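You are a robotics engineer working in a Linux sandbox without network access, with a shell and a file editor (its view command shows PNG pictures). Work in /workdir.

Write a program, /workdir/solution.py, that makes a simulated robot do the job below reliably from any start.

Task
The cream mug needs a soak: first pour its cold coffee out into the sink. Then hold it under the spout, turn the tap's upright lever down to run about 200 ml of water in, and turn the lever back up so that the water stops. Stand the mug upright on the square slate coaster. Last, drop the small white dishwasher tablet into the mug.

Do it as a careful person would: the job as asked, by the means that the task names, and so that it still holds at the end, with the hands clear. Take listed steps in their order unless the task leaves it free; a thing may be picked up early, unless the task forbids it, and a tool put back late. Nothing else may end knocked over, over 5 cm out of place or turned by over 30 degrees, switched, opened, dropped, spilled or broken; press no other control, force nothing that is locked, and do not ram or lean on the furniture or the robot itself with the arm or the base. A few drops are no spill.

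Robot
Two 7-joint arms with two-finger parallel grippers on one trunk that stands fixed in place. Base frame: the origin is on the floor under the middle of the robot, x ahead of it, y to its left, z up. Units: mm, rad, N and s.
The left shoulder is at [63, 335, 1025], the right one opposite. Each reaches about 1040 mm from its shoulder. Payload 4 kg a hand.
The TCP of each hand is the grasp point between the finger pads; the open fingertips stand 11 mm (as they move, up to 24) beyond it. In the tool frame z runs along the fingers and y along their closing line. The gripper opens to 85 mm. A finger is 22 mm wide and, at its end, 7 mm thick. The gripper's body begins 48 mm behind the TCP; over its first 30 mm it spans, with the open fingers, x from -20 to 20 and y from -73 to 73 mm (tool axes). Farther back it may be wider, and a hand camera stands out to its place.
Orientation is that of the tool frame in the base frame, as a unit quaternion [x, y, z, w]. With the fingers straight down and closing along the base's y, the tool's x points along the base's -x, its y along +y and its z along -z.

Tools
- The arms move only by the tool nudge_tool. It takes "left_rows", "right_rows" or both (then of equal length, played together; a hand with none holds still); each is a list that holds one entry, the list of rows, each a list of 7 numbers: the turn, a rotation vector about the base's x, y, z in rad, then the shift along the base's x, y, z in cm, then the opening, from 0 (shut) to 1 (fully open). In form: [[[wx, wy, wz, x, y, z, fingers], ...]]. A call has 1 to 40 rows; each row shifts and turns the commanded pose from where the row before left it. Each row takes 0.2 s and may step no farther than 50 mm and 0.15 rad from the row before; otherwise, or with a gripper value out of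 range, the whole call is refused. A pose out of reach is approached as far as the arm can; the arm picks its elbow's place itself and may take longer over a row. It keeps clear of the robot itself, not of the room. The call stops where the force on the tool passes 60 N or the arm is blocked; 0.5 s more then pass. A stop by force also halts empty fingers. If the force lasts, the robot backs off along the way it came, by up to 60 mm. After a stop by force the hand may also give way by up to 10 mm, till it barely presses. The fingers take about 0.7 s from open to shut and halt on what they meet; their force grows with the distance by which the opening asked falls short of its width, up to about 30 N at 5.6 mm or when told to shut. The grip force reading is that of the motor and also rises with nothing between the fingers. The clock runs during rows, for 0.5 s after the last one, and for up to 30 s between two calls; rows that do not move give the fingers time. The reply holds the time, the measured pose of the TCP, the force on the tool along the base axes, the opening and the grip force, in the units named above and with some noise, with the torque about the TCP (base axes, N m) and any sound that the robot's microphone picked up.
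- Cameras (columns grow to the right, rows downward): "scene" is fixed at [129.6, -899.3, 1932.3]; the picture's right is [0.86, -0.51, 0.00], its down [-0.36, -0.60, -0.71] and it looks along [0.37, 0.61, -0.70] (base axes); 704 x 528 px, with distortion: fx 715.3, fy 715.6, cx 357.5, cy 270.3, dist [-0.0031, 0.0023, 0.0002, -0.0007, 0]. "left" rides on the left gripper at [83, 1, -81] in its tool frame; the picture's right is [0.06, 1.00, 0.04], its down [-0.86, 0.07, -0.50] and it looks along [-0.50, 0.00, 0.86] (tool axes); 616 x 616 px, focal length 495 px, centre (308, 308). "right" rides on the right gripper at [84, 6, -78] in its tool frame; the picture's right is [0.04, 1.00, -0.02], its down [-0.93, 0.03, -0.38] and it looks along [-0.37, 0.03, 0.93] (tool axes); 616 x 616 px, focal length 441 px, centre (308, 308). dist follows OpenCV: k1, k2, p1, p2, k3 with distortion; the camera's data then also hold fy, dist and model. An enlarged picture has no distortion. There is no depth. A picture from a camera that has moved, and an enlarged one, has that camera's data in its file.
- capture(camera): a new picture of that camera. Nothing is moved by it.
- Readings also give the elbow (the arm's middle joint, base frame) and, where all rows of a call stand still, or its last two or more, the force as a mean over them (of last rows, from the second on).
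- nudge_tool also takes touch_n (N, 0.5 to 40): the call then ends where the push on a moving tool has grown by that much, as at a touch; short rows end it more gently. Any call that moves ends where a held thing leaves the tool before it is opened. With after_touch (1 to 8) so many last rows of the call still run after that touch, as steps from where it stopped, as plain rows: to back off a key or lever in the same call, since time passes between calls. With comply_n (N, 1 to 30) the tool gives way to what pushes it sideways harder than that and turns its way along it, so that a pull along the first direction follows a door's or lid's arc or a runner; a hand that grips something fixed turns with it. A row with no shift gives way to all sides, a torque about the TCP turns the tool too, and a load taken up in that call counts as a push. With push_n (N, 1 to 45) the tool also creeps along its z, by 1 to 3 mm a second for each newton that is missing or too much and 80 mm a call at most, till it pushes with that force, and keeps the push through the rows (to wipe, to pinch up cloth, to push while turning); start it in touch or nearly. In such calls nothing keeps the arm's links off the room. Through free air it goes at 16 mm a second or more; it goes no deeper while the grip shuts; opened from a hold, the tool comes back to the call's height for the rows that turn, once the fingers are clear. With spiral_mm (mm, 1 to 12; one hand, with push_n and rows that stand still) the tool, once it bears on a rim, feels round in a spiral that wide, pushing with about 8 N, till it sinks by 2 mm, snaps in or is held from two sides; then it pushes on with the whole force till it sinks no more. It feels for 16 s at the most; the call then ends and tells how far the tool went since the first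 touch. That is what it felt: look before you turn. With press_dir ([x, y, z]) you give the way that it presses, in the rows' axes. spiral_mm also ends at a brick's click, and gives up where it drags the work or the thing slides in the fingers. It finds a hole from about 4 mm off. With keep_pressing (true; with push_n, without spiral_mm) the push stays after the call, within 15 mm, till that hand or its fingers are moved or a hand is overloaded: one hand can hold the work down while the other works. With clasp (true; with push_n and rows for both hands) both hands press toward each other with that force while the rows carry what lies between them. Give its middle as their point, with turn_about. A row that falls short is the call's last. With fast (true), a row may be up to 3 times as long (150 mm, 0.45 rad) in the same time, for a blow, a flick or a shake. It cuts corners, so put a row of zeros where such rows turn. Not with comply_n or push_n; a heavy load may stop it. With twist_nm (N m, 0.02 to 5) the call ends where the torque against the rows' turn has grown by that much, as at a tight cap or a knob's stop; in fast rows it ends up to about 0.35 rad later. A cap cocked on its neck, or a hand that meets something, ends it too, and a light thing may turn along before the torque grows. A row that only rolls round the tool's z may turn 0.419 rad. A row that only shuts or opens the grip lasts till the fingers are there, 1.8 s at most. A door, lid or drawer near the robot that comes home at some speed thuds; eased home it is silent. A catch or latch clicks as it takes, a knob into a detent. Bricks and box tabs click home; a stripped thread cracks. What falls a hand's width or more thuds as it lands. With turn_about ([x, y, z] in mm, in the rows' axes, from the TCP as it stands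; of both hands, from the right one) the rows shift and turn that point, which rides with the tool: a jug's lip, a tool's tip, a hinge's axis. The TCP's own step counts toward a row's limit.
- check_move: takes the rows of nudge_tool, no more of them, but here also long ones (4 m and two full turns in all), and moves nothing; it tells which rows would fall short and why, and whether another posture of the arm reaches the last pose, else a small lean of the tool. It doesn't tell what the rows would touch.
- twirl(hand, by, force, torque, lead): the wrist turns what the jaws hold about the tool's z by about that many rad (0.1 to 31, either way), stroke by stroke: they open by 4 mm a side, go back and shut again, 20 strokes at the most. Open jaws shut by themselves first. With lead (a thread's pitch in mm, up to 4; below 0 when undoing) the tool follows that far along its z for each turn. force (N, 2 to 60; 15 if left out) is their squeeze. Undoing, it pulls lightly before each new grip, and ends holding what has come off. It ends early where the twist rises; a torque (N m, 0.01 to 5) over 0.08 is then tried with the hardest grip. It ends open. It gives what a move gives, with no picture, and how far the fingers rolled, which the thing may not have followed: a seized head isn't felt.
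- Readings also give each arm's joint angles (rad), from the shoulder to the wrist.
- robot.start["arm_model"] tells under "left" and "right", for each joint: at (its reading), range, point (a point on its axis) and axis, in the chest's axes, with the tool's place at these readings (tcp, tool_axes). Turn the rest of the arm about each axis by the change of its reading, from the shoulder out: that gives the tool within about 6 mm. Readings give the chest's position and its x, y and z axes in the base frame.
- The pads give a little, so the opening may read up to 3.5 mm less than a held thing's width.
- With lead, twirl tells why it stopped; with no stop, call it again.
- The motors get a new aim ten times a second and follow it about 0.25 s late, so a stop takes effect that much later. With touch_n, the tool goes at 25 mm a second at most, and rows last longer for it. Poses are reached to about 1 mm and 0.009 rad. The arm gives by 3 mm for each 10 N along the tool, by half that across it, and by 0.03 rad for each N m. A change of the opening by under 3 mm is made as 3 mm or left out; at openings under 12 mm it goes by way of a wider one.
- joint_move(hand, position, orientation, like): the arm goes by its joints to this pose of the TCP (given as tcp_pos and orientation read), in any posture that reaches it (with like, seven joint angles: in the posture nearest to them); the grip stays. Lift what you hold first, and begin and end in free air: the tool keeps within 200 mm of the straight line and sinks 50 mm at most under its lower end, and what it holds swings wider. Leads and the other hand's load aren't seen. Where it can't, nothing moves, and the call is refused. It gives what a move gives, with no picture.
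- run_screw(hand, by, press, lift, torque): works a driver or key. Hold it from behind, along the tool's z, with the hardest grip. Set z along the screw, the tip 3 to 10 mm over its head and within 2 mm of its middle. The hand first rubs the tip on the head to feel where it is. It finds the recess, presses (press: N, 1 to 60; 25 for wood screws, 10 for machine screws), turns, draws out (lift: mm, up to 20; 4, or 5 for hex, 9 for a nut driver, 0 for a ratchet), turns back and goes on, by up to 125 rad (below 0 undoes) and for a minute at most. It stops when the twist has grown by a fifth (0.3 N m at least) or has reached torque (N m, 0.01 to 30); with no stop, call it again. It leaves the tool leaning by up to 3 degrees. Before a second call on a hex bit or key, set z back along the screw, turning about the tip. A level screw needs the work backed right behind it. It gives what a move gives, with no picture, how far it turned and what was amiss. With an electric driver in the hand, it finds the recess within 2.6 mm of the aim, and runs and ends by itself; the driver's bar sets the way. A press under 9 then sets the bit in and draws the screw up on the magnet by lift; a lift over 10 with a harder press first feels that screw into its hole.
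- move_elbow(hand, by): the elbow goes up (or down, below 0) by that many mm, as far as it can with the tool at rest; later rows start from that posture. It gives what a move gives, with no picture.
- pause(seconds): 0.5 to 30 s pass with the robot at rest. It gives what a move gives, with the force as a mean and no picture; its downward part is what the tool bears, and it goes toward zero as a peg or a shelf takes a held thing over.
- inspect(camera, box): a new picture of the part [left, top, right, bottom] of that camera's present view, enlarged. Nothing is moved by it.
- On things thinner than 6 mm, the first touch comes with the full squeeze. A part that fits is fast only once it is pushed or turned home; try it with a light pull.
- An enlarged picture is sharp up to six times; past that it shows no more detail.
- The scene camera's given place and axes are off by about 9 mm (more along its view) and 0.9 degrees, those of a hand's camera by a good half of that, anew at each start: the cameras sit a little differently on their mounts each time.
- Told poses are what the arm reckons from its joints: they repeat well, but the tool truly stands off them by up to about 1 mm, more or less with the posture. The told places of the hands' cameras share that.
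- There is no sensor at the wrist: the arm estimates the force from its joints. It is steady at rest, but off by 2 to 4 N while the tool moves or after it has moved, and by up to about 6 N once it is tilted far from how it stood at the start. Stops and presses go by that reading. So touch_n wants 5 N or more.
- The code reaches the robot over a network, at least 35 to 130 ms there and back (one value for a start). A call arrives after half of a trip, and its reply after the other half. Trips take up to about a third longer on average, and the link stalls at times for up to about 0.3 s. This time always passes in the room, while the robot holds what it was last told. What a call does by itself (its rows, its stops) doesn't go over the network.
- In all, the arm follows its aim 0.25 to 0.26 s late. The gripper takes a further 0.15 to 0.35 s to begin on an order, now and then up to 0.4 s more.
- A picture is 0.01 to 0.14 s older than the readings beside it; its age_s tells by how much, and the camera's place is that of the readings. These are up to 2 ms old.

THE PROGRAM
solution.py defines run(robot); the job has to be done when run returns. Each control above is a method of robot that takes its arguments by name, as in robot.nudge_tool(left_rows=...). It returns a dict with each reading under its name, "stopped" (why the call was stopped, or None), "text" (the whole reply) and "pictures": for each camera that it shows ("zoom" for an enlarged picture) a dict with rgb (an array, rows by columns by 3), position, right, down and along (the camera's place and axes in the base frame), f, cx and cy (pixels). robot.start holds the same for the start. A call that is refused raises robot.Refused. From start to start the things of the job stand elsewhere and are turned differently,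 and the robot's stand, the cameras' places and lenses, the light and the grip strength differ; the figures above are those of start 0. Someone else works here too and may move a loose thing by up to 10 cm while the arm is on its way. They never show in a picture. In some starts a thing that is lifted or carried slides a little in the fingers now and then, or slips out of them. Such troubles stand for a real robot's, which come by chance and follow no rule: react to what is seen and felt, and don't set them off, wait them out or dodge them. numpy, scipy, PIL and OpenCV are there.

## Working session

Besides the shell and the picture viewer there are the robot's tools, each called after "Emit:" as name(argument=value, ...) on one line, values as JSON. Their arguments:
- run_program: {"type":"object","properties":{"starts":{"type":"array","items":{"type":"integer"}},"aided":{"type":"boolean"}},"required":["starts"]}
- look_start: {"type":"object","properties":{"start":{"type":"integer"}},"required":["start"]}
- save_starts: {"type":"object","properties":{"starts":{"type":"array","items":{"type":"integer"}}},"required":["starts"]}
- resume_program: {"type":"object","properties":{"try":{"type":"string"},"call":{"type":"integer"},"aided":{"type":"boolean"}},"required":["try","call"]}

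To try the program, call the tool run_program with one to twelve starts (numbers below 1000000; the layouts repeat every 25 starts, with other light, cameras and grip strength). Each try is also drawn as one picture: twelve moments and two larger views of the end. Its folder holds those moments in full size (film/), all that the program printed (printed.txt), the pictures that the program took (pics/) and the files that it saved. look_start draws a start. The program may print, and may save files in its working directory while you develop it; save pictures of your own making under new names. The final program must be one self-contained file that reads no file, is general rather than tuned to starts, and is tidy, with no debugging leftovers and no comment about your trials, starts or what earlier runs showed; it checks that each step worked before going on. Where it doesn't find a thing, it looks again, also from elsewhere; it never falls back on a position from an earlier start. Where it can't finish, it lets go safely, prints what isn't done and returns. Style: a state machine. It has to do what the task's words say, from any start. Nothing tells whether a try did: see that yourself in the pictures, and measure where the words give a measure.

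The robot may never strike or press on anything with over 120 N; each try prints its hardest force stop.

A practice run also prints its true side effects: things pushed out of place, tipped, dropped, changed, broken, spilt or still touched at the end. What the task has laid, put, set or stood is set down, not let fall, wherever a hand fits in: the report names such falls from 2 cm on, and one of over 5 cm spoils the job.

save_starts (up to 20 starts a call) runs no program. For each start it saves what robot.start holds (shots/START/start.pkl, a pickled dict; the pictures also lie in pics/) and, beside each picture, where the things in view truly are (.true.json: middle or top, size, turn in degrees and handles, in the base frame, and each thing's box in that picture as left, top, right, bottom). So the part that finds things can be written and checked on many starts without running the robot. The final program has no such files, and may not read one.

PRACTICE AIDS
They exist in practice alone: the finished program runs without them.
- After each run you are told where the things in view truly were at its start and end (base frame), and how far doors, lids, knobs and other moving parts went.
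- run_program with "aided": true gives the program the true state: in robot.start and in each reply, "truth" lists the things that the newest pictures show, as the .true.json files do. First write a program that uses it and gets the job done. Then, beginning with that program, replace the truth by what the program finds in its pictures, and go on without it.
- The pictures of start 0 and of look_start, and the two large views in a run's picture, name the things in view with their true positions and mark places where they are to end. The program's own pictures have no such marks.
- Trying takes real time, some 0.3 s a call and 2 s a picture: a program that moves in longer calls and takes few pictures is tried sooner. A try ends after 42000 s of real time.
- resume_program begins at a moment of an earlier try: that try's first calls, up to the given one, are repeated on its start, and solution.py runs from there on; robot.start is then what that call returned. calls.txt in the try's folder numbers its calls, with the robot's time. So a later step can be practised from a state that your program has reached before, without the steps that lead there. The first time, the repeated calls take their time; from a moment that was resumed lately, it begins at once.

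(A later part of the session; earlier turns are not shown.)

Emit:
run_program(starts=[101,102,103,104,106,107,108,109,110,111,112,114])

```text
start 101: the program did not end by itself; ended at 60 s after 20 calls; force stops 0; side effects: none; picture: runs/015_start101/film.png
truly, at the start (base frame, mm): mug middle [694.0, -255.0, 936.0], turned -61.0 degrees; sink bowl middle [783.0, 24.0, 737.0], turned -91.0 degrees; slate coaster middle [950.0, -292.0, 893.0], turned -51.0 degrees; dishwasher tablet middle [556.0, -531.0, 898.0], turned -102.0 degrees
truly, at the end (base frame, mm): mug middle [694.0, -255.0, 936.0], turned -61.0 degrees; sink bowl middle [783.0, 24.0, 737.0], turned -91.0 degrees; slate coaster middle [950.0, -292.0, 893.0], turned -51.0 degrees; dishwasher tablet middle [556.0, -531.0, 898.0], turned -102.0 degrees; kettle lid middle [827.0, -722.0, 1099.0], turned to -0.0 degrees (shut 0.0, open 82.0)
truly, parts that move: tap spout turns from 0 (shut) to 60 (open) degrees: 0 at the start, 0 to 0 on the way, 0 at the end; kettle lid turns from 0 (shut) to 82 (open) degrees: -0 at the start, -0 to -0 on the way, -0 at the end

start 102: the program ran to its end; ended at 345 s after 152 calls; force stops 0; side effects: none; picture: runs/015_start102/film.png
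truly, at the start (base frame, mm): mug middle [562.0, -211.0, 984.0], turned -89.0 degrees; sink bowl middle [752.0, 38.0, 774.0], turned -92.0 degrees; slate coaster middle [731.0, -428.0, 937.0], turned -123.0 degrees; dishwasher tablet middle [557.0, -542.0, 943.0], turned 71.0 degrees
truly, at the end (base frame, mm): mug middle [741.0, -444.0, 989.0], turned -58.0 degrees; sink bowl middle [752.0, 38.0, 774.0], turned -92.0 degrees; slate coaster middle [731.0, -428.0, 938.0], turned -123.0 degrees; dishwasher tablet tray middle [501.0, -770.0, 945.0], turned -118.0 degrees
truly, parts that move: tap spout turns from 0 (shut) to 60 (open) degrees: 0 at the start, 0 to 0 on the way, -0 at the end; tap lever turns from 0 (shut) to 40 (open) degrees: 0 at the start, 0 to 14.1 on the way, 0 at the end; kettle switch turns from 0 (shut) to 14 (open) degrees: -0 at the start, -0 to -0 on the way, -0 at the end; kettle lid turns from 0 (shut) to 82 (open) degrees: -0 at the start, -0 to -0 on the way, -0 at the end
345s SURVEY; PICK_MUG; CARRY_MUG; POUR; CARRY_MUG; FILL; the mug holds 37 ml; the mug holds 228 ml; CARRY_MUG; SET_DOWN; PICK_MUG; CARRY_MUG; SET_DOWN; CHECK_MUG; PICK_TABLET; DROP_TABLET; CHECK_MUG; The job is done.

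start 103: the program ran to its end; ended at 333 s after 143 calls; force stops 0; side effects: none; picture: runs/015_start103/film.png
truly, at the start (base frame, mm): mug middle [674.0, -147.0, 958.0], turned -59.0 degrees; sink bowl middle [761.0, 129.0, 752.0], turned -84.0 degrees; slate coaster middle [853.0, -277.0, 913.0], turned -152.0 degrees; dishwasher tablet middle [755.0, -477.0, 918.0], turned -136.0 degrees
truly, at the end (base frame, mm): mug middle [871.0, -282.0, 964.0], turned -19.0 degrees; sink bowl middle [761.0, 129.0, 752.0], turned -84.0 degrees; slate coaster middle [853.0, -277.0, 913.0], turned -152.0 degrees; dishwasher tablet tray middle [617.0, -677.0, 920.0], turned -100.0 degrees
truly, parts that move: tap spout turns from 0 (shut) to 60 (open) degrees: 0 at the start, 0 to 0 on the way, -0 at the end; tap lever turns from 0 (shut) to 40 (open) degrees: 0 at the start, 0 to 13.6 on the way, 0 at the end; kettle lid turns from 0 (shut) to 82 (open) degrees: -0 at the start, -0 to -0 on the way, -0 at the end
333s SURVEY; PICK_MUG; CARRY_MUG; POUR; CARRY_MUG; FILL; the mug holds 0 ml; the mug holds 197 ml; CARRY_MUG; SET_DOWN; PICK_MUG; CARRY_MUG; SET_DOWN; CHECK_MUG; PICK_TABLET; DROP_TABLET; CHECK_MUG; The job is done.

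start 104: the program ran to its end; ended at 413 s after 176 calls; force stops 1, the hardest at 73 N; side effects: none; picture: runs/015_start104/film.png
truly, at the start (base frame, mm): mug middle [657.0, -414.0, 928.0], turned 78.0 degrees; sink bowl middle [771.0, 90.0, 727.0], turned -88.0 degrees; slate coaster middle [861.0, -225.0, 885.0], turned 139.0 degrees; dishwasher tablet middle [731.0, -413.0, 889.0], turned -106.0 degrees; dishwasher tablet tray middle [562.0, -692.0, 891.0], turned -86.0 degrees
truly, at the end (base frame, mm): mug middle [880.0, -222.0, 934.0], turned 7.0 degrees; sink bowl middle [771.0, 90.0, 727.0], turned -88.0 degrees; slate coaster middle [860.0, -223.0, 885.0], turned 139.0 degrees; dishwasher tablet middle [867.0, -222.0, 902.0], turned -82.0 degrees; dishwasher tablet tray middle [562.0, -692.0, 891.0], turned -86.0 degrees
truly, parts that move: tap spout turns from 0 (shut) to 60 (open) degrees: 0 at the start, 0 to 0 on the way, -0 at the end; kettle switch turns from 0 (shut) to 14 (open) degrees: -0 at the start, -0 to -0 on the way, -0 at the end; toaster cancel button slides from 0 (shut) to 2 (open) mm: -0 at the start, -0 to -0 on the way, -0 at the end; toaster browning dial turns from 0 (shut) to 250 (open) degrees: 100 at the start, 100 to 100 on the way, 100 at the end; tap lever turns from 0 (shut) to 40 (open) degrees: 0 at the start, 0 to 14.2 on the way, 0.1 at the end; soap pump slides from 0 (shut) to 14 (open) mm: -0 at the start, -0 to -0 on the way, -0 at the end
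412s SURVEY; PICK_MUG; CARRY_MUG; POUR; CARRY_MUG; SET_DOWN; PICK_MUG; CARRY_MUG; FILL; the mug holds 0 ml; the mug holds 195 ml; CARRY_MUG; SET_DOWN; PICK_MUG; CARRY_MUG; SET_DOWN; CHECK_MUG; PICK_TABLET; DROP_TABLET; CHECK_MUG; The job is done.

start 106: the program ran to its end; ended at 431 s after 240 calls; force stops 0; side effects: none; picture: runs/015_start106/film.png
truly, at the start (base frame, mm): mug middle [682.0, 82.0, 966.0], turned -161.0 degrees; sink bowl middle [554.0, 558.0, 757.0], turned -47.0 degrees; slate coaster middle [827.0, 285.0, 920.0], turned -61.0 degrees; dishwasher tablet middle [831.0, 65.0, 926.0], turned 96.0 degrees
truly, at the end (base frame, mm): mug middle [813.0, 281.0, 972.0], turned -164.0 degrees; sink bowl middle [554.0, 558.0, 757.0], turned -47.0 degrees; slate coaster middle [827.0, 285.0, 920.0], turned -61.0 degrees; soap pump middle [341.0, 946.0, 1104.0], slid to -0.0 (shut 0.0, open 14.0)
truly, parts that move: soap pump slides from 0 (shut) to 14 (open) mm: -0 at the start, -0 to -0 on the way, -0 at the end; tap spout turns from 0 (shut) to 60 (open) degrees: 0 at the start, 0 to 0 on the way, -0 at the end; tap lever turns from 0 (shut) to 40 (open) degrees: 0 at the start, 0 to 13.6 on the way, 1.8 at the end; kettle lid turns from 0 (shut) to 82 (open) degrees: -0 at the start, -0 to -0 on the way, -0 at the end
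431s SURVEY; PICK_MUG; CARRY_MUG; POUR; CARRY_MUG; SET_DOWN; FILL_STANDING; the hands can't reach spout and lever at once, so the mug stands under the spout; the left arm stopped: the hand fell short of its aim; RECOVER; the left arm stopped: the hand fell short of its aim; RECOVER; the left arm stopped: the hand fell short of its aim; RECOVER; the mug holds 145 ml; FILL_STANDING; the hands can't reach spout and lever at once, so the mug stands under the spout; the mug holds 210 ml; PICK_MUG; CARRY_MUG; SET_DOWN; CHECK_MUG; PICK_TABLET; DROP_TABLET; CHECK_MUG; The job is done.

start 107: the program ran to its end; ended at 939 s after 439 calls; force stops 0; side effects: mug tipped; mug was dropped, not set down; picture: runs/015_start107/film.png
truly, at the start (base frame, mm): mug middle [956.0, -59.0, 978.0], turned -84.0 degrees; sink bowl middle [610.0, 468.0, 767.0], turned -43.0 degrees; slate coaster middle [876.0, 304.0, 933.0], turned -128.0 degrees; dishwasher tablet middle [774.0, 216.0, 938.0], turned -165.0 degrees
truly, at the end (base frame, mm): mug middle [554.0, 547.0, 786.0], turned 64.0 degrees; sink bowl middle [610.0, 468.0, 767.0], turned -43.0 degrees; slate coaster middle [876.0, 304.0, 933.0], turned -128.0 degrees; dishwasher tablet middle [774.0, 216.0, 938.0], turned -165.0 degrees; soap pump middle [328.0, 821.0, 1118.0], slid to -0.0 (shut 0.0, open 14.0); soap bottle middle [345.0, 828.0, 1013.0], turned -68.0 degrees; saucepan lid middle [-90.0, 1054.0, 1048.0], turned -43.0 degrees; saucepan middle [-27.0, 995.0, 980.0], turned -43.0 degrees
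truly, parts that move: soap pump slides from 0 (shut) to 14 (open) mm: -0 at the start, -0 to -0 on the way, -0 at the end; tap spout turns from 0 (shut) to 60 (open) degrees: 0 at the start, 0 to 0 on the way, -0 at the end; dishwasher program dial turns from 0 (shut) to 240 (open) degrees: 0 at the start, 0 to 0 on the way, 0 at the end; kettle switch turns from 0 (shut) to 14 (open) degrees: -0 at the start, -0 to -0 on the way, -0 at the end; tap lever turns from 0 (shut) to 40 (open) degrees: 0 at the start, 0 to 14.9 on the way, 0 at the end
939s SURVEY; PICK_MUG; CARRY_MUG; POUR; CARRY_MUG; SET_DOWN; PICK_MUG; the mug slid in the fingers; PICK_MUG; CARRY_MUG; SET_DOWN; FILL_STANDING; the hands can't reach spout and lever at once, so the mug stands under the spout; the mug holds 147 ml; FILL_STANDING; the hands can't reach spout and lever at once, so the mug stands under the spout; the mug holds 200 ml; PICK_MUG; CARRY_MUG; SET_DOWN; the left arm stopped: stopped in row 13 (left hand): the held thing left the tool; the commanded pose is now the measured one; RECOVER; the mug is not to be seen; RECOVER; the mug is not to be seen; RECOVER; the mug is not to be seen; RECOVER; the mug is not to be seen; RECOVER; the mug is not to be seen; RECOVER; the mug is not to be seen; RECOVER; the mug is not to be seen; RECOVER; the mug is not to be seen; RECOVER; the mug is not to be seen; RECOVER; the mug is not to be seen; RECOVER; the mug is not to be seen; RECOVER; the mug is not to be seen; Not done: standing the mug on the coaster; dropping the tablet in

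start 108: the program did not end by itself; ended at 58 s after 20 calls; force stops 0; side effects: none; picture: runs/015_start108/film.png
truly, at the start (base frame, mm): mug middle [639.0, -170.0, 942.0], turned 151.0 degrees; sink bowl middle [762.0, 104.0, 740.0], turned -83.0 degrees; slate coaster middle [682.0, -430.0, 898.0], turned 98.0 degrees; dishwasher tablet middle [590.0, -310.0, 903.0], turned 135.0 degrees
truly, at the end (base frame, mm): mug middle [639.0, -170.0, 942.0], turned 151.0 degrees; sink bowl middle [762.0, 104.0, 740.0], turned -83.0 degrees; slate coaster middle [682.0, -430.0, 898.0], turned 98.0 degrees; dishwasher tablet middle [590.0, -310.0, 903.0], turned 135.0 degrees
truly, parts that move: tap spout turns from 0 (shut) to 60 (open) degrees: 0 at the start, 0 to 0 on the way, 0 at the end

start 109: the program ran to its end; ended at 1567 s after 609 calls; force stops 0; side effects: none; picture: runs/015_start109/film.png
truly, at the start (base frame, mm): mug middle [682.0, 22.0, 972.0], turned -33.0 degrees; sink bowl middle [555.0, 571.0, 763.0], turned -47.0 degrees; slate coaster middle [775.0, 186.0, 927.0], turned -166.0 degrees; dishwasher tablet middle [885.0, -60.0, 932.0], turned -163.0 degrees; tap spout middle [671.0, 679.0, 1201.0], turned to 0.0 degrees (shut 0.0, open 60.0)
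truly, at the end (base frame, mm): mug middle [720.0, 36.0, 972.0], turned -49.0 degrees; sink bowl middle [555.0, 571.0, 763.0], turned -47.0 degrees; slate coaster middle [775.0, 186.0, 927.0], turned -166.0 degrees; dishwasher tablet middle [885.0, -60.0, 932.0], turned -163.0 degrees; soap pump middle [340.0, 959.0, 1110.0], slid to -0.0 (shut 0.0, open 14.0)
truly, parts that move: tap spout turns from 0 (shut) to 60 (open) degrees: 0 at the start, 0 to 0 on the way, 0 at the end; soap pump slides from 0 (shut) to 14 (open) mm: -0 at the start, -0 to -0 on the way, -0 at the end; dishwasher program dial turns from 0 (shut) to 240 (open) degrees: 0 at the start, 0 to 0 on the way, 0 at the end; kettle switch turns from 0 (shut) to 14 (open) degrees: -0 at the start, -0 to -0 on the way, -0 at the end; tap lever turns from 0 (shut) to 40 (open) degrees: 0 at the start, 0 to 0 on the way, 0 at the end
1567s  CARRY_MUG; SET_DOWN; PICK_MUG; CARRY_MUG; POUR; the mug is not empty yet; RECOVER; CARRY_MUG; SET_DOWN; PICK_MUG; CARRY_MUG; POUR; the mug is not empty yet; RECOVER; CARRY_MUG; POUR; the mug is not empty yet; RECOVER; CARRY_MUG; SET_DOWN; PICK_MUG; CARRY_MUG; SET_DOWN; PICK_MUG; the mug is not as it was seen before; PICK_MUG; CARRY_MUG; SET_DOWN; PICK_MUG; CARRY_MUG; SET_DOWN; PICK_MUG; CARRY_MUG; POUR; the mug is not empty yet; RECOVER; CARRY_MUG; SET_DOWN; PICK_MUG; the mug is not as it was seen before; PICK_MUG; CARRY_MUG; POUR; the mug is not empty yet; RECOVER; CARRY_MUG; POUR; the mug is not empty yet; RECOVER; CARRY_MUG; SET_DOWN; PICK_MUG; the mug is not as it was seen before; PICK_MUG; CARRY_MUG; POUR; the mug is not empty yet; RECOVER; CARRY_MUG; POUR; the mug is not empty yet; RECOVER; CARRY_MUG; SET_DOWN; PICK_MUG; the mug is not as it was seen before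; PICK_MUG; CARRY_MUG; SET_DOWN; PICK_MUG; CARRY_MUG; SET_DOWN; PICK_MUG; CARRY_MUG; SET_DOWN; PICK_MUG; CARRY_MUG; Not done: pouring the mug out; running the water in; standing the mug on the coaster; dropping the tablet in

start 110: the program did not end by itself; ended at 58 s after 24 calls; force stops 0; side effects: none; picture: runs/015_start110/film.png
truly, at the start (base frame, mm): mug middle [658.0, -394.0, 973.0], turned -150.0 degrees; sink bowl middle [750.0, 2.0, 763.0], turned -92.0 degrees; slate coaster middle [853.0, -361.0, 928.0], turned -89.0 degrees; dishwasher tablet middle [444.0, -362.0, 933.0], turned -54.0 degrees; dishwasher tablet tray middle [489.0, -794.0, 935.0], turned -93.0 degrees; tap spout middle [909.0, -2.0, 1202.0], turned to 0.0 degrees (shut 0.0, open 60.0)
truly, at the end (base frame, mm): mug middle [658.0, -394.0, 973.0], turned -150.0 degrees; sink bowl middle [750.0, 2.0, 763.0], turned -92.0 degrees; slate coaster middle [853.0, -361.0, 928.0], turned -89.0 degrees; dishwasher tablet middle [444.0, -362.0, 933.0], turned -54.0 degrees; dishwasher tablet tray middle [489.0, -794.0, 935.0], turned -93.0 degrees
truly, parts that move: tap spout turns from 0 (shut) to 60 (open) degrees: 0 at the start, 0 to 0 on the way, 0 at the end

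start 111: the program did not end by itself; ended at 60 s after 25 calls; force stops 0; side effects: none; picture: runs/015_start111/film.png
truly, at the start (base frame, mm): mug middle [702.0, 341.0, 977.0], turned 95.0 degrees; sink bowl middle [484.0, 584.0, 765.0], turned -41.0 degrees; slate coaster middle [838.0, 506.0, 931.0], turned -99.0 degrees; dishwasher tablet middle [617.0, 172.0, 936.0], turned 76.0 degrees; tap spout middle [589.0, 704.0, 1208.0], turned to 0.0 degrees (shut 0.0, open 60.0)
truly, at the end (base frame, mm): mug middle [702.0, 341.0, 977.0], turned 95.0 degrees; sink bowl middle [484.0, 584.0, 765.0], turned -41.0 degrees; slate coaster middle [838.0, 506.0, 931.0], turned -99.0 degrees; soap pump middle [199.0, 996.0, 1117.0], slid to -0.0 (shut 0.0, open 14.0); soap bottle middle [197.0, 1014.0, 1011.0], turned 7.0 degrees; dishwasher tablet tray middle [952.0, -127.0, 938.0], turned -58.0 degrees
truly, parts that move: tap spout turns from 0 (shut) to 60 (open) degrees: 0 at the start, 0 to 0 on the way, 0 at the end; soap pump slides from 0 (shut) to 14 (open) mm: -0 at the start, -0 to -0 on the way, -0 at the end

start 112: the program did not end by itself; ended at 57 s after 21 calls; force stops 0; side effects: none; picture: runs/015_start112/film.png
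truly, at the start (base frame, mm): mug middle [518.0, -649.0, 978.0], turned -76.0 degrees; sink bowl middle [662.0, -419.0, 768.0], turned -128.0 degrees; slate coaster middle [410.0, -850.0, 933.0], turned -52.0 degrees; dishwasher tablet middle [339.0, -483.0, 938.0], turned -108.0 degrees
truly, at the end (base frame, mm): mug middle [518.0, -649.0, 978.0], turned -76.0 degrees; sink bowl middle [662.0, -419.0, 768.0], turned -128.0 degrees; slate coaster middle [410.0, -850.0, 933.0], turned -52.0 degrees; dishwasher tablet middle [339.0, -483.0, 938.0], turned -108.0 degrees
truly, parts that move: tap spout turns from 0 (shut) to 60 (open) degrees: 0 at the start, 0 to 0 on the way, 0 at the end

start 114: the program ran to its end; ended at 363 s after 146 calls; force stops 0; side effects: none; picture: runs/015_start114/film.png
truly, at the start (base frame, mm): mug middle [551.0, -276.0, 958.0], turned -106.0 degrees; sink bowl middle [764.0, 21.0, 753.0], turned -89.0 degrees; slate coaster middle [729.0, -392.0, 914.0], turned 150.0 degrees; dishwasher tablet middle [577.0, -459.0, 919.0], turned -176.0 degrees
truly, at the end (base frame, mm): mug middle [742.0, -402.0, 964.0], turned -35.0 degrees; sink bowl middle [764.0, 21.0, 753.0], turned -89.0 degrees; slate coaster middle [729.0, -392.0, 914.0], turned 150.0 degrees; dishwasher tablet tray middle [531.0, -791.0, 921.0], turned -76.0 degrees
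truly, parts that move: soap pump slides from 0 (shut) to 14 (open) mm: -0 at the start, -0 to -0 on the way, -0 at the end; tap spout turns from 0 (shut) to 60 (open) degrees: 0 at the start, 0 to 0 on the way, -0 at the end; kettle lid turns from 0 (shut) to 82 (open) degrees: -0 at the start, -0 to -0 on the way, -0 at the end; kettle switch turns from 0 (shut) to 14 (open) degrees: -0 at the start, -0 to -0 on the way, -0 at the end; tap lever turns from 0 (shut) to 40 (open) degrees: 0 at the start, 0 to 14.5 on the way, 0 at the end; dishwasher power button slides from 0 (shut) to 2 (open) mm: -0 at the start, -0 to -0 on the way, -0 at the end
363s SURVEY; PICK_MUG; CARRY_MUG; POUR; CARRY_MUG; FILL; the mug holds 0 ml; the mug holds 202 ml; CARRY_MUG; SET_DOWN; PICK_MUG; CARRY_MUG; SET_DOWN; CHECK_MUG; PICK_TABLET; DROP_TABLET; CHECK_MUG; The job is done.
```

```bash
cd /workdir/runs; for s in 101 108 110 111 112; do echo == $s; tail -n 3 015_start$s/log.txt | cut -c1-150; cat 015_start$s/printed.txt | tail -3; done; free -m; cat /sys/fs/cgroup/memory.max /sys/fs/cgroup/memory.events 2>/dev/null; dmesg 2>/dev/null | tail -5
```

```text
== 101
            to a viewpoint: right #0/10 at [-248.  -48.  381.] az 11 pitch 30 err 0.4 q [ 0.2  0.1 -0.7  1.6  1.   0.8 -1.2]
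               . snap 6 right survey-look_at
               . kitchen [0.79, 0.8, 0.8, 0.83, 0.84, 0.85, 0.84, 0.89] [-4.4  4.  -1.6 -0.  -0.   1.7  4.2 -3.1 -0.  -0.  -0.   7.2 -2.2  4.2 -0.   0
== 108
            to a viewpoint: right #0/10 at [-286.  -80.  353.] az 11 pitch 30 err 1.2 q [-0.7 -0.2 -1.4  1.7  0.6  0.5 -0.9]
               . snap 6 right survey-look_at
               . kitchen [0.83, 0.84, 0.79, 0.8, 0.82, 0.86, 0.86, 0.73] [ 3.9  7.1  6.2  0.   0.  -1.4 -6.5 -8.4 -0.  -0.   0.   3.3  5.5  8.3 -0.   
== 110
               . snap 7 right survey-scan-look_at
            to a viewpoint: right #0/20 at [-216. -352.  334.] az 0 pitch 60 err 0.6 q [-0.2  0.  -0.1  1.3 -0.   1.3  0. ]
               . snap 8 right survey-scan-look_at
== 111
               . snap 9 right survey-scan-look_at
               . mug False [(121, 0.92, array([ -49., -326.,    0.])), (0, 0.5, array([ -15.,  -54., -170.]))]
               . tablet False [(62, 0.87, array([-215., -358.,   16.])), (35, 0.66, array([-219., -361.,   26.])), (20, 0.59, array([ 180., -569.,   3
== 112
            to a viewpoint: right #0/10 at [-182.  -26.  397.] az 14 pitch 40 err 1.1 q [-1.2 -0.5 -0.8  1.4 -0.3  1.2 -0.1]
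               . snap 6 right survey-look_at
               . kitchen [0.81, 0.83, 0.83, 0.83, 0.79, 0.87, 0.86, 0.85] [19.1  1.  -2.9 -0.   0.   5.   3.1 -4.2  0.   0.  -0.   0.9  3.4 -3.4  0.  
               total        used        free      shared  buff/cache   available
Mem:            3983         321        3106          13         779        3661
Swap:              0           0           0
```

```bash
cd /workdir/dev && sed -n 1,330p p3_vision.py
```

```text
# -------------------------------------------------------------------------------------- vision
# Things are found by their outlines. An outline is an array (..., n, 2, 3) of short strokes in
# the base frame; a stroke that is hidden from the camera is NaN.

class Picture:
    """A picture without distortion, its camera, and its edges."""
    DIRECTIONS = 12

    def __init__(self, data, camera="scene"):
        self.camera, self.pads = camera, None
        self.position = np.array(data["position"], float)
        self.axes = np.column_stack([data["right"], data["down"], data["along"]])
        self.focal, self.centre = np.array([data["f"], data.get("fy", data["f"])]), np.array([data["cx"], data["cy"]])
        self.rgb = np.ascontiguousarray(data["rgb"])
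        if data.get("dist") is not None:
            lens = np.vstack([np.column_stack([np.diag(self.focal), self.centre]), UP])
            self.rgb = cv2.undistort(self.rgb, lens, np.array(data["dist"], float))
        self.size = np.array(self.rgb.shape[1::-1])
        self.free = self.whole = np.pad(np.ones(self.size[::-1] - 8, np.uint8), 4)
        # Log brightness and two colour contrasts, so that an edge counts alike in light and shade.
        mix = np.array([[0.35, 1.6, 0.45], [0.5, -1.6, 0.45], [0.15, 0, -0.9]], np.float32)
        self.tones = cv2.GaussianBlur(np.log(self.rgb.astype(np.float32) + 20) @ mix, (0, 0), 0.8)
        self.tones[..., 1:] = cv2.GaussianBlur(self.tones[..., 1:], (0, 0), 0.9)
        self.slopes = [cv2.Sobel(self.tones, -1, *order, scale=1 / 8) for order in ((1, 0), (0, 1))]
        self.grain = max(float(np.percentile(np.hypot(*map(norm, self.slopes))[::3, ::3], 40)), 0.004)
        self.edge_maps = {}

    def correct(self, error):
        """Shifts and turns the camera, along and about its own axes."""
        self.position, self.axes = self.position + self.axes @ error[:3], self.axes @ rotation(error[3:])

    def project(self, points):
        local = (points - self.position) @ self.axes
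        return local[..., :2] / np.maximum(local[..., 2:], 1) * self.focal + self.centre - 0.5

    def cast(self, pixels, height):
        """Where the rays through these pixels meet a level."""
        slants = (pixels + 0.5 - self.centre) / self.focal
        rays = slants @ self.axes[:, :2].T + self.axes[:, 2]
        return self.position + rays * (height - self.position[2]) / np.minimum(rays[..., 2:], -1e-3)

    def index(self, pixels):
        whole = np.clip(np.nan_to_num(pixels) + 0.5, 0, self.size - 1).astype(np.int32)
        return whole[..., 1], whole[..., 0]

    def sees(self, points):
        return self.free[self.index(self.project(points))] > 0

    def without(self, bodies, free=None):
        """The same picture, less what lies behind these bodies; a body is a set of points that enclose it."""
        rest = copy.copy(self)
        rest.free = (self.free if free is None else free).copy()
        for points in bodies:
            if np.min((points - self.position) @ self.axes[:, 2]) > 3:
                corners = np.clip(self.project(points), -9000, 9000).reshape(-1, 2).astype(np.int32)
                cv2.fillConvexPoly(rest.free, cv2.convexHull(corners), 0)
        return rest

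    @staticmethod
    def sample(image, pixels):
        places = np.nan_to_num(pixels).astype(np.float32).reshape(len(pixels), -1, 2)
        values = cv2.remap(image, places, None, cv2.INTER_LINEAR, borderMode=cv2.BORDER_REPLICATE)
        return values.reshape(pixels.shape[:-1] + (3,))

    def tone(self, points):
        """The tones at any array of points; NaN where they are out of view."""
        index = self.index(self.project(points))
        return np.where(self.free[index][..., None] > 0, self.tones[index], np.nan)

    def strokes(self, outline):
        """Each stroke's middle and normal in the picture, and whether it is in view."""
        ends = self.project(outline)
        middles, along = ends.mean(-2), np.nan_to_num(unit(ends[..., 1, :] - ends[..., 0, :]))
        return middles, along[..., ::-1] * (1, -1), self.free[self.index(middles)] > 0

    def slack(self, length, points):
        """The number of pixels, from 1 to 5, that this length spans at these points."""
        return int(np.clip(round(length * self.focal[0] / np.median(norm(points - self.position))), 1, 5))

    def edge_map(self, slack):
        """For each direction and pixel, from 0 to 1, how plainly such an edge lies within so many pixels."""
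        if not self.edge_maps:
            self.edge_maps[0], (y, x) = [], np.mgrid[-4:5, -4:5]
            for angle in np.arange(self.DIRECTIONS) * np.pi / self.DIRECTIONS:
                c, s = float(np.cos(angle)), float(np.sin(angle))
                streak = np.exp(-(x * c + y * s) ** 2 / 0.6 - (y * c - x * s) ** 2 / 14)
                across, along = (norm(cv2.filter2D(a * self.slopes[0] + b * self.slopes[1], -1, streak / streak.sum()))
                                 for a, b in ((c, s), (-s, c)))
                edge = np.maximum(across - 1.5 * along - 0.5 * self.grain, 0)
                self.edge_maps[0].append(edge / (edge + 2 * self.grain))
        if slack not in self.edge_maps:
            self.edge_maps[slack] = np.array([
                cv2.GaussianBlur(cv2.dilate(edge, np.ones((2 * slack - 1,) * 2)), (0, 0), slack / 2)
                for edge in self.edge_maps[0]])
        return self.edge_maps[slack]

    def match(self, outlines, slack):
        """How plainly the picture shows each stroke; NaN for those out of view."""
        middles, normals, seen = self.strokes(outlines)
        direction = np.rint(azimuth_of(normals) * self.DIRECTIONS / np.pi).astype(int) % self.DIRECTIONS
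        return np.where(seen, self.edge_map(slack)[(direction, *self.index(middles))], np.nan)

    def nearest_edges(self, outline, reach):
        """For each stroke: the edge that it most likely belongs to, its normal, and the trust in it."""
        middles, normals, seen = self.strokes(outline)
        offsets = np.arange(-reach - 1, reach + 1.1, 0.25)
        along = np.arange(-2, 3)[:, None] * (normals[:, ::-1] * (1, -1))[:, None, None]
        places = middles[:, None, None] + offsets[:, None, None] * normals[:, None, None] + along
        edge = norm(sum(self.sample(slope, places).mean(2) * normals[:, i, None, None]
                        for i, slope in enumerate(self.slopes)))
        edge = ndimage.gaussian_filter1d(edge, 2, axis=1)
        peaks = (edge == ndimage.maximum_filter1d(edge, 5, axis=1)) & (np.abs(offsets) <= reach)
        trust = peaks * edge ** 2 / (edge ** 2 + (2 * self.grain) ** 2)
        pick = np.argmax(trust * edge ** 0.3 * np.exp(-(offsets / reach) ** 2), 1)
        return middles + offsets[pick, None] * normals, normals, seen * trust[np.arange(len(pick)), pick]


def plainness(matches, least=0.5):
    """The mean of the strokes' matches; it is less where under the given share of them is in view."""
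    return np.nansum(matches, -1) / np.maximum(np.isfinite(matches).sum(-1), least * matches.shape[-1])


def median(values, axis=0):
    """The median of the values that are in view; NaN if none is."""
    return np.ma.filled(np.ma.median(np.ma.masked_invalid(values), axis), np.nan)


def fit(pictures, outline, guess, spread, reaches=(6, 4, 2.5, 2), start=None):
    """The values that lay outline(values, picture) on the edges; the spread is how far each may be off its guess."""
    guess, spread = np.array(guess, float), np.array(spread, float)
    change = 0 * guess if start is None else (start - guess) / spread
    for reach in reaches:
        found = [picture.nearest_edges(outline(guess + spread * change, picture), reach) for picture in pictures]
        edges, normals, trust = map(np.concatenate, zip(*found))

        def misses(step):
            middles = [picture.strokes(outline(guess + spread * (change + step), picture))[0] for picture in pictures]
            return ((np.concatenate(middles) - edges) * normals).sum(1)

        miss = misses(0)
        slopes = np.column_stack([(misses(step) - miss) / 0.01 for step in 0.01 * np.eye(len(guess))])
        usable = np.isfinite(slopes).all(1)
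        miss, slopes, trust, step = miss[usable], slopes[usable], trust[usable], 0 * change
        for tolerance in np.geomspace(reach, 0.3 * reach, 6):
            weighted = slopes.T * trust / (1 + ((miss + slopes @ step) / tolerance) ** 2) ** 2
            step = -np.linalg.solve(weighted @ slopes + 2 * np.eye(len(guess)), weighted @ miss + 2 * change)
        change += step
    return guess + spread * change


def path_strokes(corners, parts=1):
    """Strokes along a line through the corners (..., k, 3), so many to each side."""
    start, side = corners[..., :-1, None, None, :], np.diff(corners, axis=-2)[..., None, None, :]
    shares = (np.arange(parts)[:, None] + (0.25, 0.75)) / parts
    return (start + side * shares[..., None]).reshape(corners.shape[:-2] + (-1, 2, 3))


def ring_strokes(count):
    """Strokes round the unit circle about the z axis."""
    return heading(2 * np.pi / count * (np.arange(count)[:, None] + (-0.1, 0.1)))


def tube_strokes(middle, radius, picture):
    """Both sides of a round bar, as the camera sees them, from strokes along its middle."""
    along = unit(np.diff(middle, axis=-2))
    side = np.cross(along, picture.position - middle)
    nearness = np.minimum(radius / np.maximum(norm(side), 1e-6), 1)[..., None]
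    middle = middle + radius * nearness * np.cross(unit(side), along)
    side = radius * np.sqrt(1 - nearness ** 2) * unit(side)
    return np.concatenate([middle + side, middle - side], -3)


def hide(outline, hidden):
    return np.where(hidden[..., None, None], np.nan, outline)


# The hands' own cameras

@dataclass
class Mount:
    """A hand camera's place and axes in the tool frame."""
    position: np.ndarray
    axes: np.ndarray


def fingertip(opening):
    """How far the fingertips stand beyond the TCP."""
    return np.sqrt(57.2 ** 2 - (opening / 2 - 5.6) ** 2) - 32.7


def pad_outline(opening):
    """The edges of the two finger pads, in the tool frame."""
    edges = (((-11, 0.2, -35), (-11, 0.2, -4), 10), ((-7, 0.2, 0), (7, 0.2, 0), 5),
             ((11, 1.6, -36), (11, 1.6, -4), 10), ((11, 6.7, -36), (11, 6.7, -4), 10),
             ((11, 1.6, -37.5), (11, 6.7, -37.5), 4), ((10.3, 1.6, -2.3), (10.3, 6.7, -2.3), 4))
    pad = np.concatenate([path_strokes(np.array([a, b]), parts) for a, b, parts in edges])
    pad += (0, opening / 2, fingertip(opening))
    return np.concatenate([pad, pad * (1, -1, 1)])


def finger_bodies(opening):
    """Sets of points in the tool frame that enclose the parts of the fingers."""
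    half, tip = opening / 2, fingertip(opening)
    pad = [(x, half + y, tip + z) for x in (-12, 12) for y in (-0.8, 8) for z in (1, -39)]
    link = [(x, half + y, tip + z) for x in (-8, 8) for y, z in ((2, -7), (14, -7), (24, -50), (-1, -50))]
    knuckle = [(x, *place) for x in (-20, 20) for place in (
        (half - 1, tip - 42), (half + 10, tip - 38), (half + 30, tip - 50), (72, -90), (4, -90))]
    return [np.array(part) * (1, side, 1) for part in (pad, link, knuckle) for side in (1, -1)]


# The sink

def rounded_strokes(front, back, half_width, radius, height):
    """Strokes round a level rectangle with rounded corners."""
    u, v = np.array([back - radius, front + radius]), half_width - radius
    arcs = [np.array([*middle, height]) + radius * heading((quarter + np.linspace(0, 1, 4)) * np.pi / 2)
            for quarter, middle in enumerate(((u[0], v), (u[1], v), (u[1], -v), (u[0], -v)))]
    sides = [path_strokes(np.array([arcs[i - 1][-1], arcs[i][0]]), 14) for i in range(4)]
    return np.concatenate([*map(path_strokes, arcs), *sides])


SINK_RIM, SINK_MOUTH = (-224.8, 282.5, 205.1, 17.0, 4.3), (-187.8, 187.8, 171.9, 45.7, 2.6)
SINK_STROKES = np.concatenate([rounded_strokes(*SINK_RIM), rounded_strokes(*SINK_MOUTH),
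                               rounded_strokes(-168.5, 168.5, 151.3, 34.7, -164.2),
                               44.8 * ring_strokes(16) + (29.6, 0, -167.3)])


def sink_outline(kitchen, picture):
    middles, camera = SINK_STROKES.mean(1), kitchen.local(picture.position)
    at_mouth = middles - (camera - middles) * middles[:, 2:] / (camera[2] - middles[:, 2:])
    hidden = (middles[:, 2] < 0) & np.any(np.abs(at_mouth[:, :2]) > np.subtract(Kitchen.BOWL_HALF, 8), 1)
    return kitchen.point(hide(SINK_STROKES, hidden))


def peaks(scores, count, size):
    """The indices of the highest local maxima, best first."""
    return best(np.where(scores == ndimage.maximum_filter(scores, size), -scores, np.inf), count)


def find_sink(picture):
    """The kitchen as well as one picture tells it, or None. It takes the worktop's height to go with its scale."""
    def kitchen_at(values):
        return Kitchen(np.array([*values[:2], Kitchen.HEIGHT * values[3]]), *values[2:4])

    cell, yaws, scales = 6.0, np.arange(-80, 81, 2.5) * DEG, (0.94, 0.97, 1.0, 1.03, 1.06)
    grid = np.stack(np.meshgrid(np.arange(200, 1400, cell), np.arange(-800, 800, cell), Kitchen.HEIGHT, indexing="ij"), -1)
    scores = np.zeros((len(yaws), len(scales)) + grid.shape[:2])
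    for yaw, score in zip(yaws, scores):
        # Mean edges along lines of either direction, summed over the sides of the rim and the bowl.
        lines = [ndimage.uniform_filter1d(np.nan_to_num(picture.match(
            (grid + np.outer((-3, 3), np.eye(3)[axis])) @ rotation(UP * yaw).T, 2), nan=0.2), 50, axis) for axis in (0, 1)]
        for (i, scale), (front, back, half, _, _) in itertools.product(enumerate(scales), (SINK_RIM, SINK_MOUTH)):
            size = scale * (picture.position[2] - Kitchen.HEIGHT) / (picture.position[2] - Kitchen.HEIGHT * scale)
            for axis, offset in ((0, front), (0, back), (1, half), (1, -half)):
                score[i] += np.roll(lines[1 - axis], -round(offset * size / cell), axis)
    found = []
    for i, j, u, v in peaks(scores, 6, (7, 5, 7, 7)):
        middle = picture.cast(picture.project(rotation(UP * yaws[i]) @ grid[u, v, 0]), Kitchen.HEIGHT * scales[j])
        kitchen = kitchen_at(fit([picture], lambda values, _: sink_outline(kitchen_at(values), picture),
                                 (*middle[:2], yaws[i], scales[j]), (20, 20, 0.05, 0.03), (6, 4, 3)))
        found.append((plainness(picture.match(sink_outline(kitchen, picture), 2), 0.7), kitchen))
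    score, kitchen = max(found, key=lambda pair: pair[0])
    return kitchen if score > 0.47 else None


class Eyes:
    """Takes the pictures. It masks the robot in them and corrects for how each camera sits off its told pose."""
    HAND_SPREAD = (4.5, 4.5, 4.5, 0.005, 0.005, 0.005)

    def __init__(self, link, arms):
        self.link, self.arms = link, arms
        self.errors = {camera: np.zeros(6) for camera in (*HANDS, "scene")}
        self.mounts = {}
        for hand, arm in arms.items():
            picture = Picture(link.call("capture", camera=hand)["pictures"][hand])
            self.mounts[hand] = Mount((picture.position - arm.tcp) @ arm.axes, arm.axes.T @ picture.axes)

    def snap(self, camera):
        picture = Picture(self.link.call("capture", camera=camera)["pictures"][camera], camera)
        picture.correct(self.errors[camera])
        disc, bodies = heading(np.arange(12) * np.pi / 6) @ picture.axes.T, []
        for hand, arm in self.arms.items():
            if hand == picture.camera:
                picture.pads = arm.tcp + pad_outline(arm.opening) @ arm.axes.T
            else:
                bodies += [ball[:3] + (ball[3] + 8) * disc for ball in arm.present_balls()]
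            bodies += [arm.tcp + body @ arm.axes.T for body in finger_bodies(arm.opening)]
            if len(arm.load.balls):
                bodies.append(np.vstack([ball[:3] + ball[3] * disc for ball in placed(arm.pose, arm.load.balls)]))
        return picture.without(bodies)

    @staticmethod
    def as_seen(outline, picture, error):
        """Where the outline seems to be for a camera with this error."""
        local = ((outline - picture.position) @ picture.axes - error[:3]) @ rotation(error[3:])
        return picture.position + local @ picture.axes.T

    def pad_error(self, pictures):
        """A hand camera's error as far as the sight of its own finger pads tells it."""
        shifts = combinations(np.arange(-13, 13.1, 1), np.arange(-14, 14.1, 1), np.arange(-15, 16, 2.5)).T
        scores = sum(plainness(p.match(p.pads - (shifts @ p.axes.T)[:, None, None], 3)) for p in pictures)
        shift = shifts[np.argmax(scores - 0.0003 * norm(shifts) ** 2)]
        return fit(pictures, lambda error, p: self.as_seen(p.pads, p, error), np.zeros(6), self.HAND_SPREAD,
                   start=np.append(shift, np.zeros(3)))

    def measure_kitchen(self, pictures, guess):
        """Fits the sink and both hand cameras' errors to these pictures; None if they don't show the sink."""
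        bare = [picture.without([], picture.whole) for picture in pictures]
        errors = {hand: self.pad_error([p for p in bare if p.camera == hand]) for hand in HANDS}

        def kitchen_at(values):
            return Kitchen(guess.origin + values[:3], guess.yaw + values[3], guess.scale + values[4])

        def outline(values, picture):
            strokes = picture.pads if picture in bare else sink_outline(kitchen_at(values), picture)
            return self.as_seen(strokes, picture, np.reshape(values[5:], (2, 6))[HANDS.index(picture.camera)])

        tries = combinations(*[np.arange(-56, 57, 8)] * 2, np.arange(-36, 37, 12), (-DEG, DEG), (-0.02, 0, 0.02)).T
        tries[:, 4] += tries[:, 2] / Kitchen.HEIGHT
        outlines = np.array([kitchen_at(values).point(SINK_STROKES[:136:2]) for values in tries])
        scores = sum(plainness(p.match(self.as_seen(outlines, p, errors[p.camera]), 4)) for p in pictures)
        values = fit(pictures + bare, outline, np.zeros(17), (40, 40, 40, 0.05, 0.05, *self.HAND_SPREAD * 2),
                     (8, 5, 3, 2.5, 2, 2), np.concatenate([tries[np.argmax(scores)], *errors.values()]))
        note('kitchen', [round(float(plainness(p.match(outline(values, p), 2), 0.3)), 2) for p in pictures + bare], values) #DBG
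        if np.median([plainness(p.match(outline(values, p), 2), 0.3) for p in pictures]) < 0.5:
            return None
        for hand, error in zip(HANDS, values[5:].reshape(2, 6)):
            self.errors[hand] += error
        return kitchen_at(values)
```

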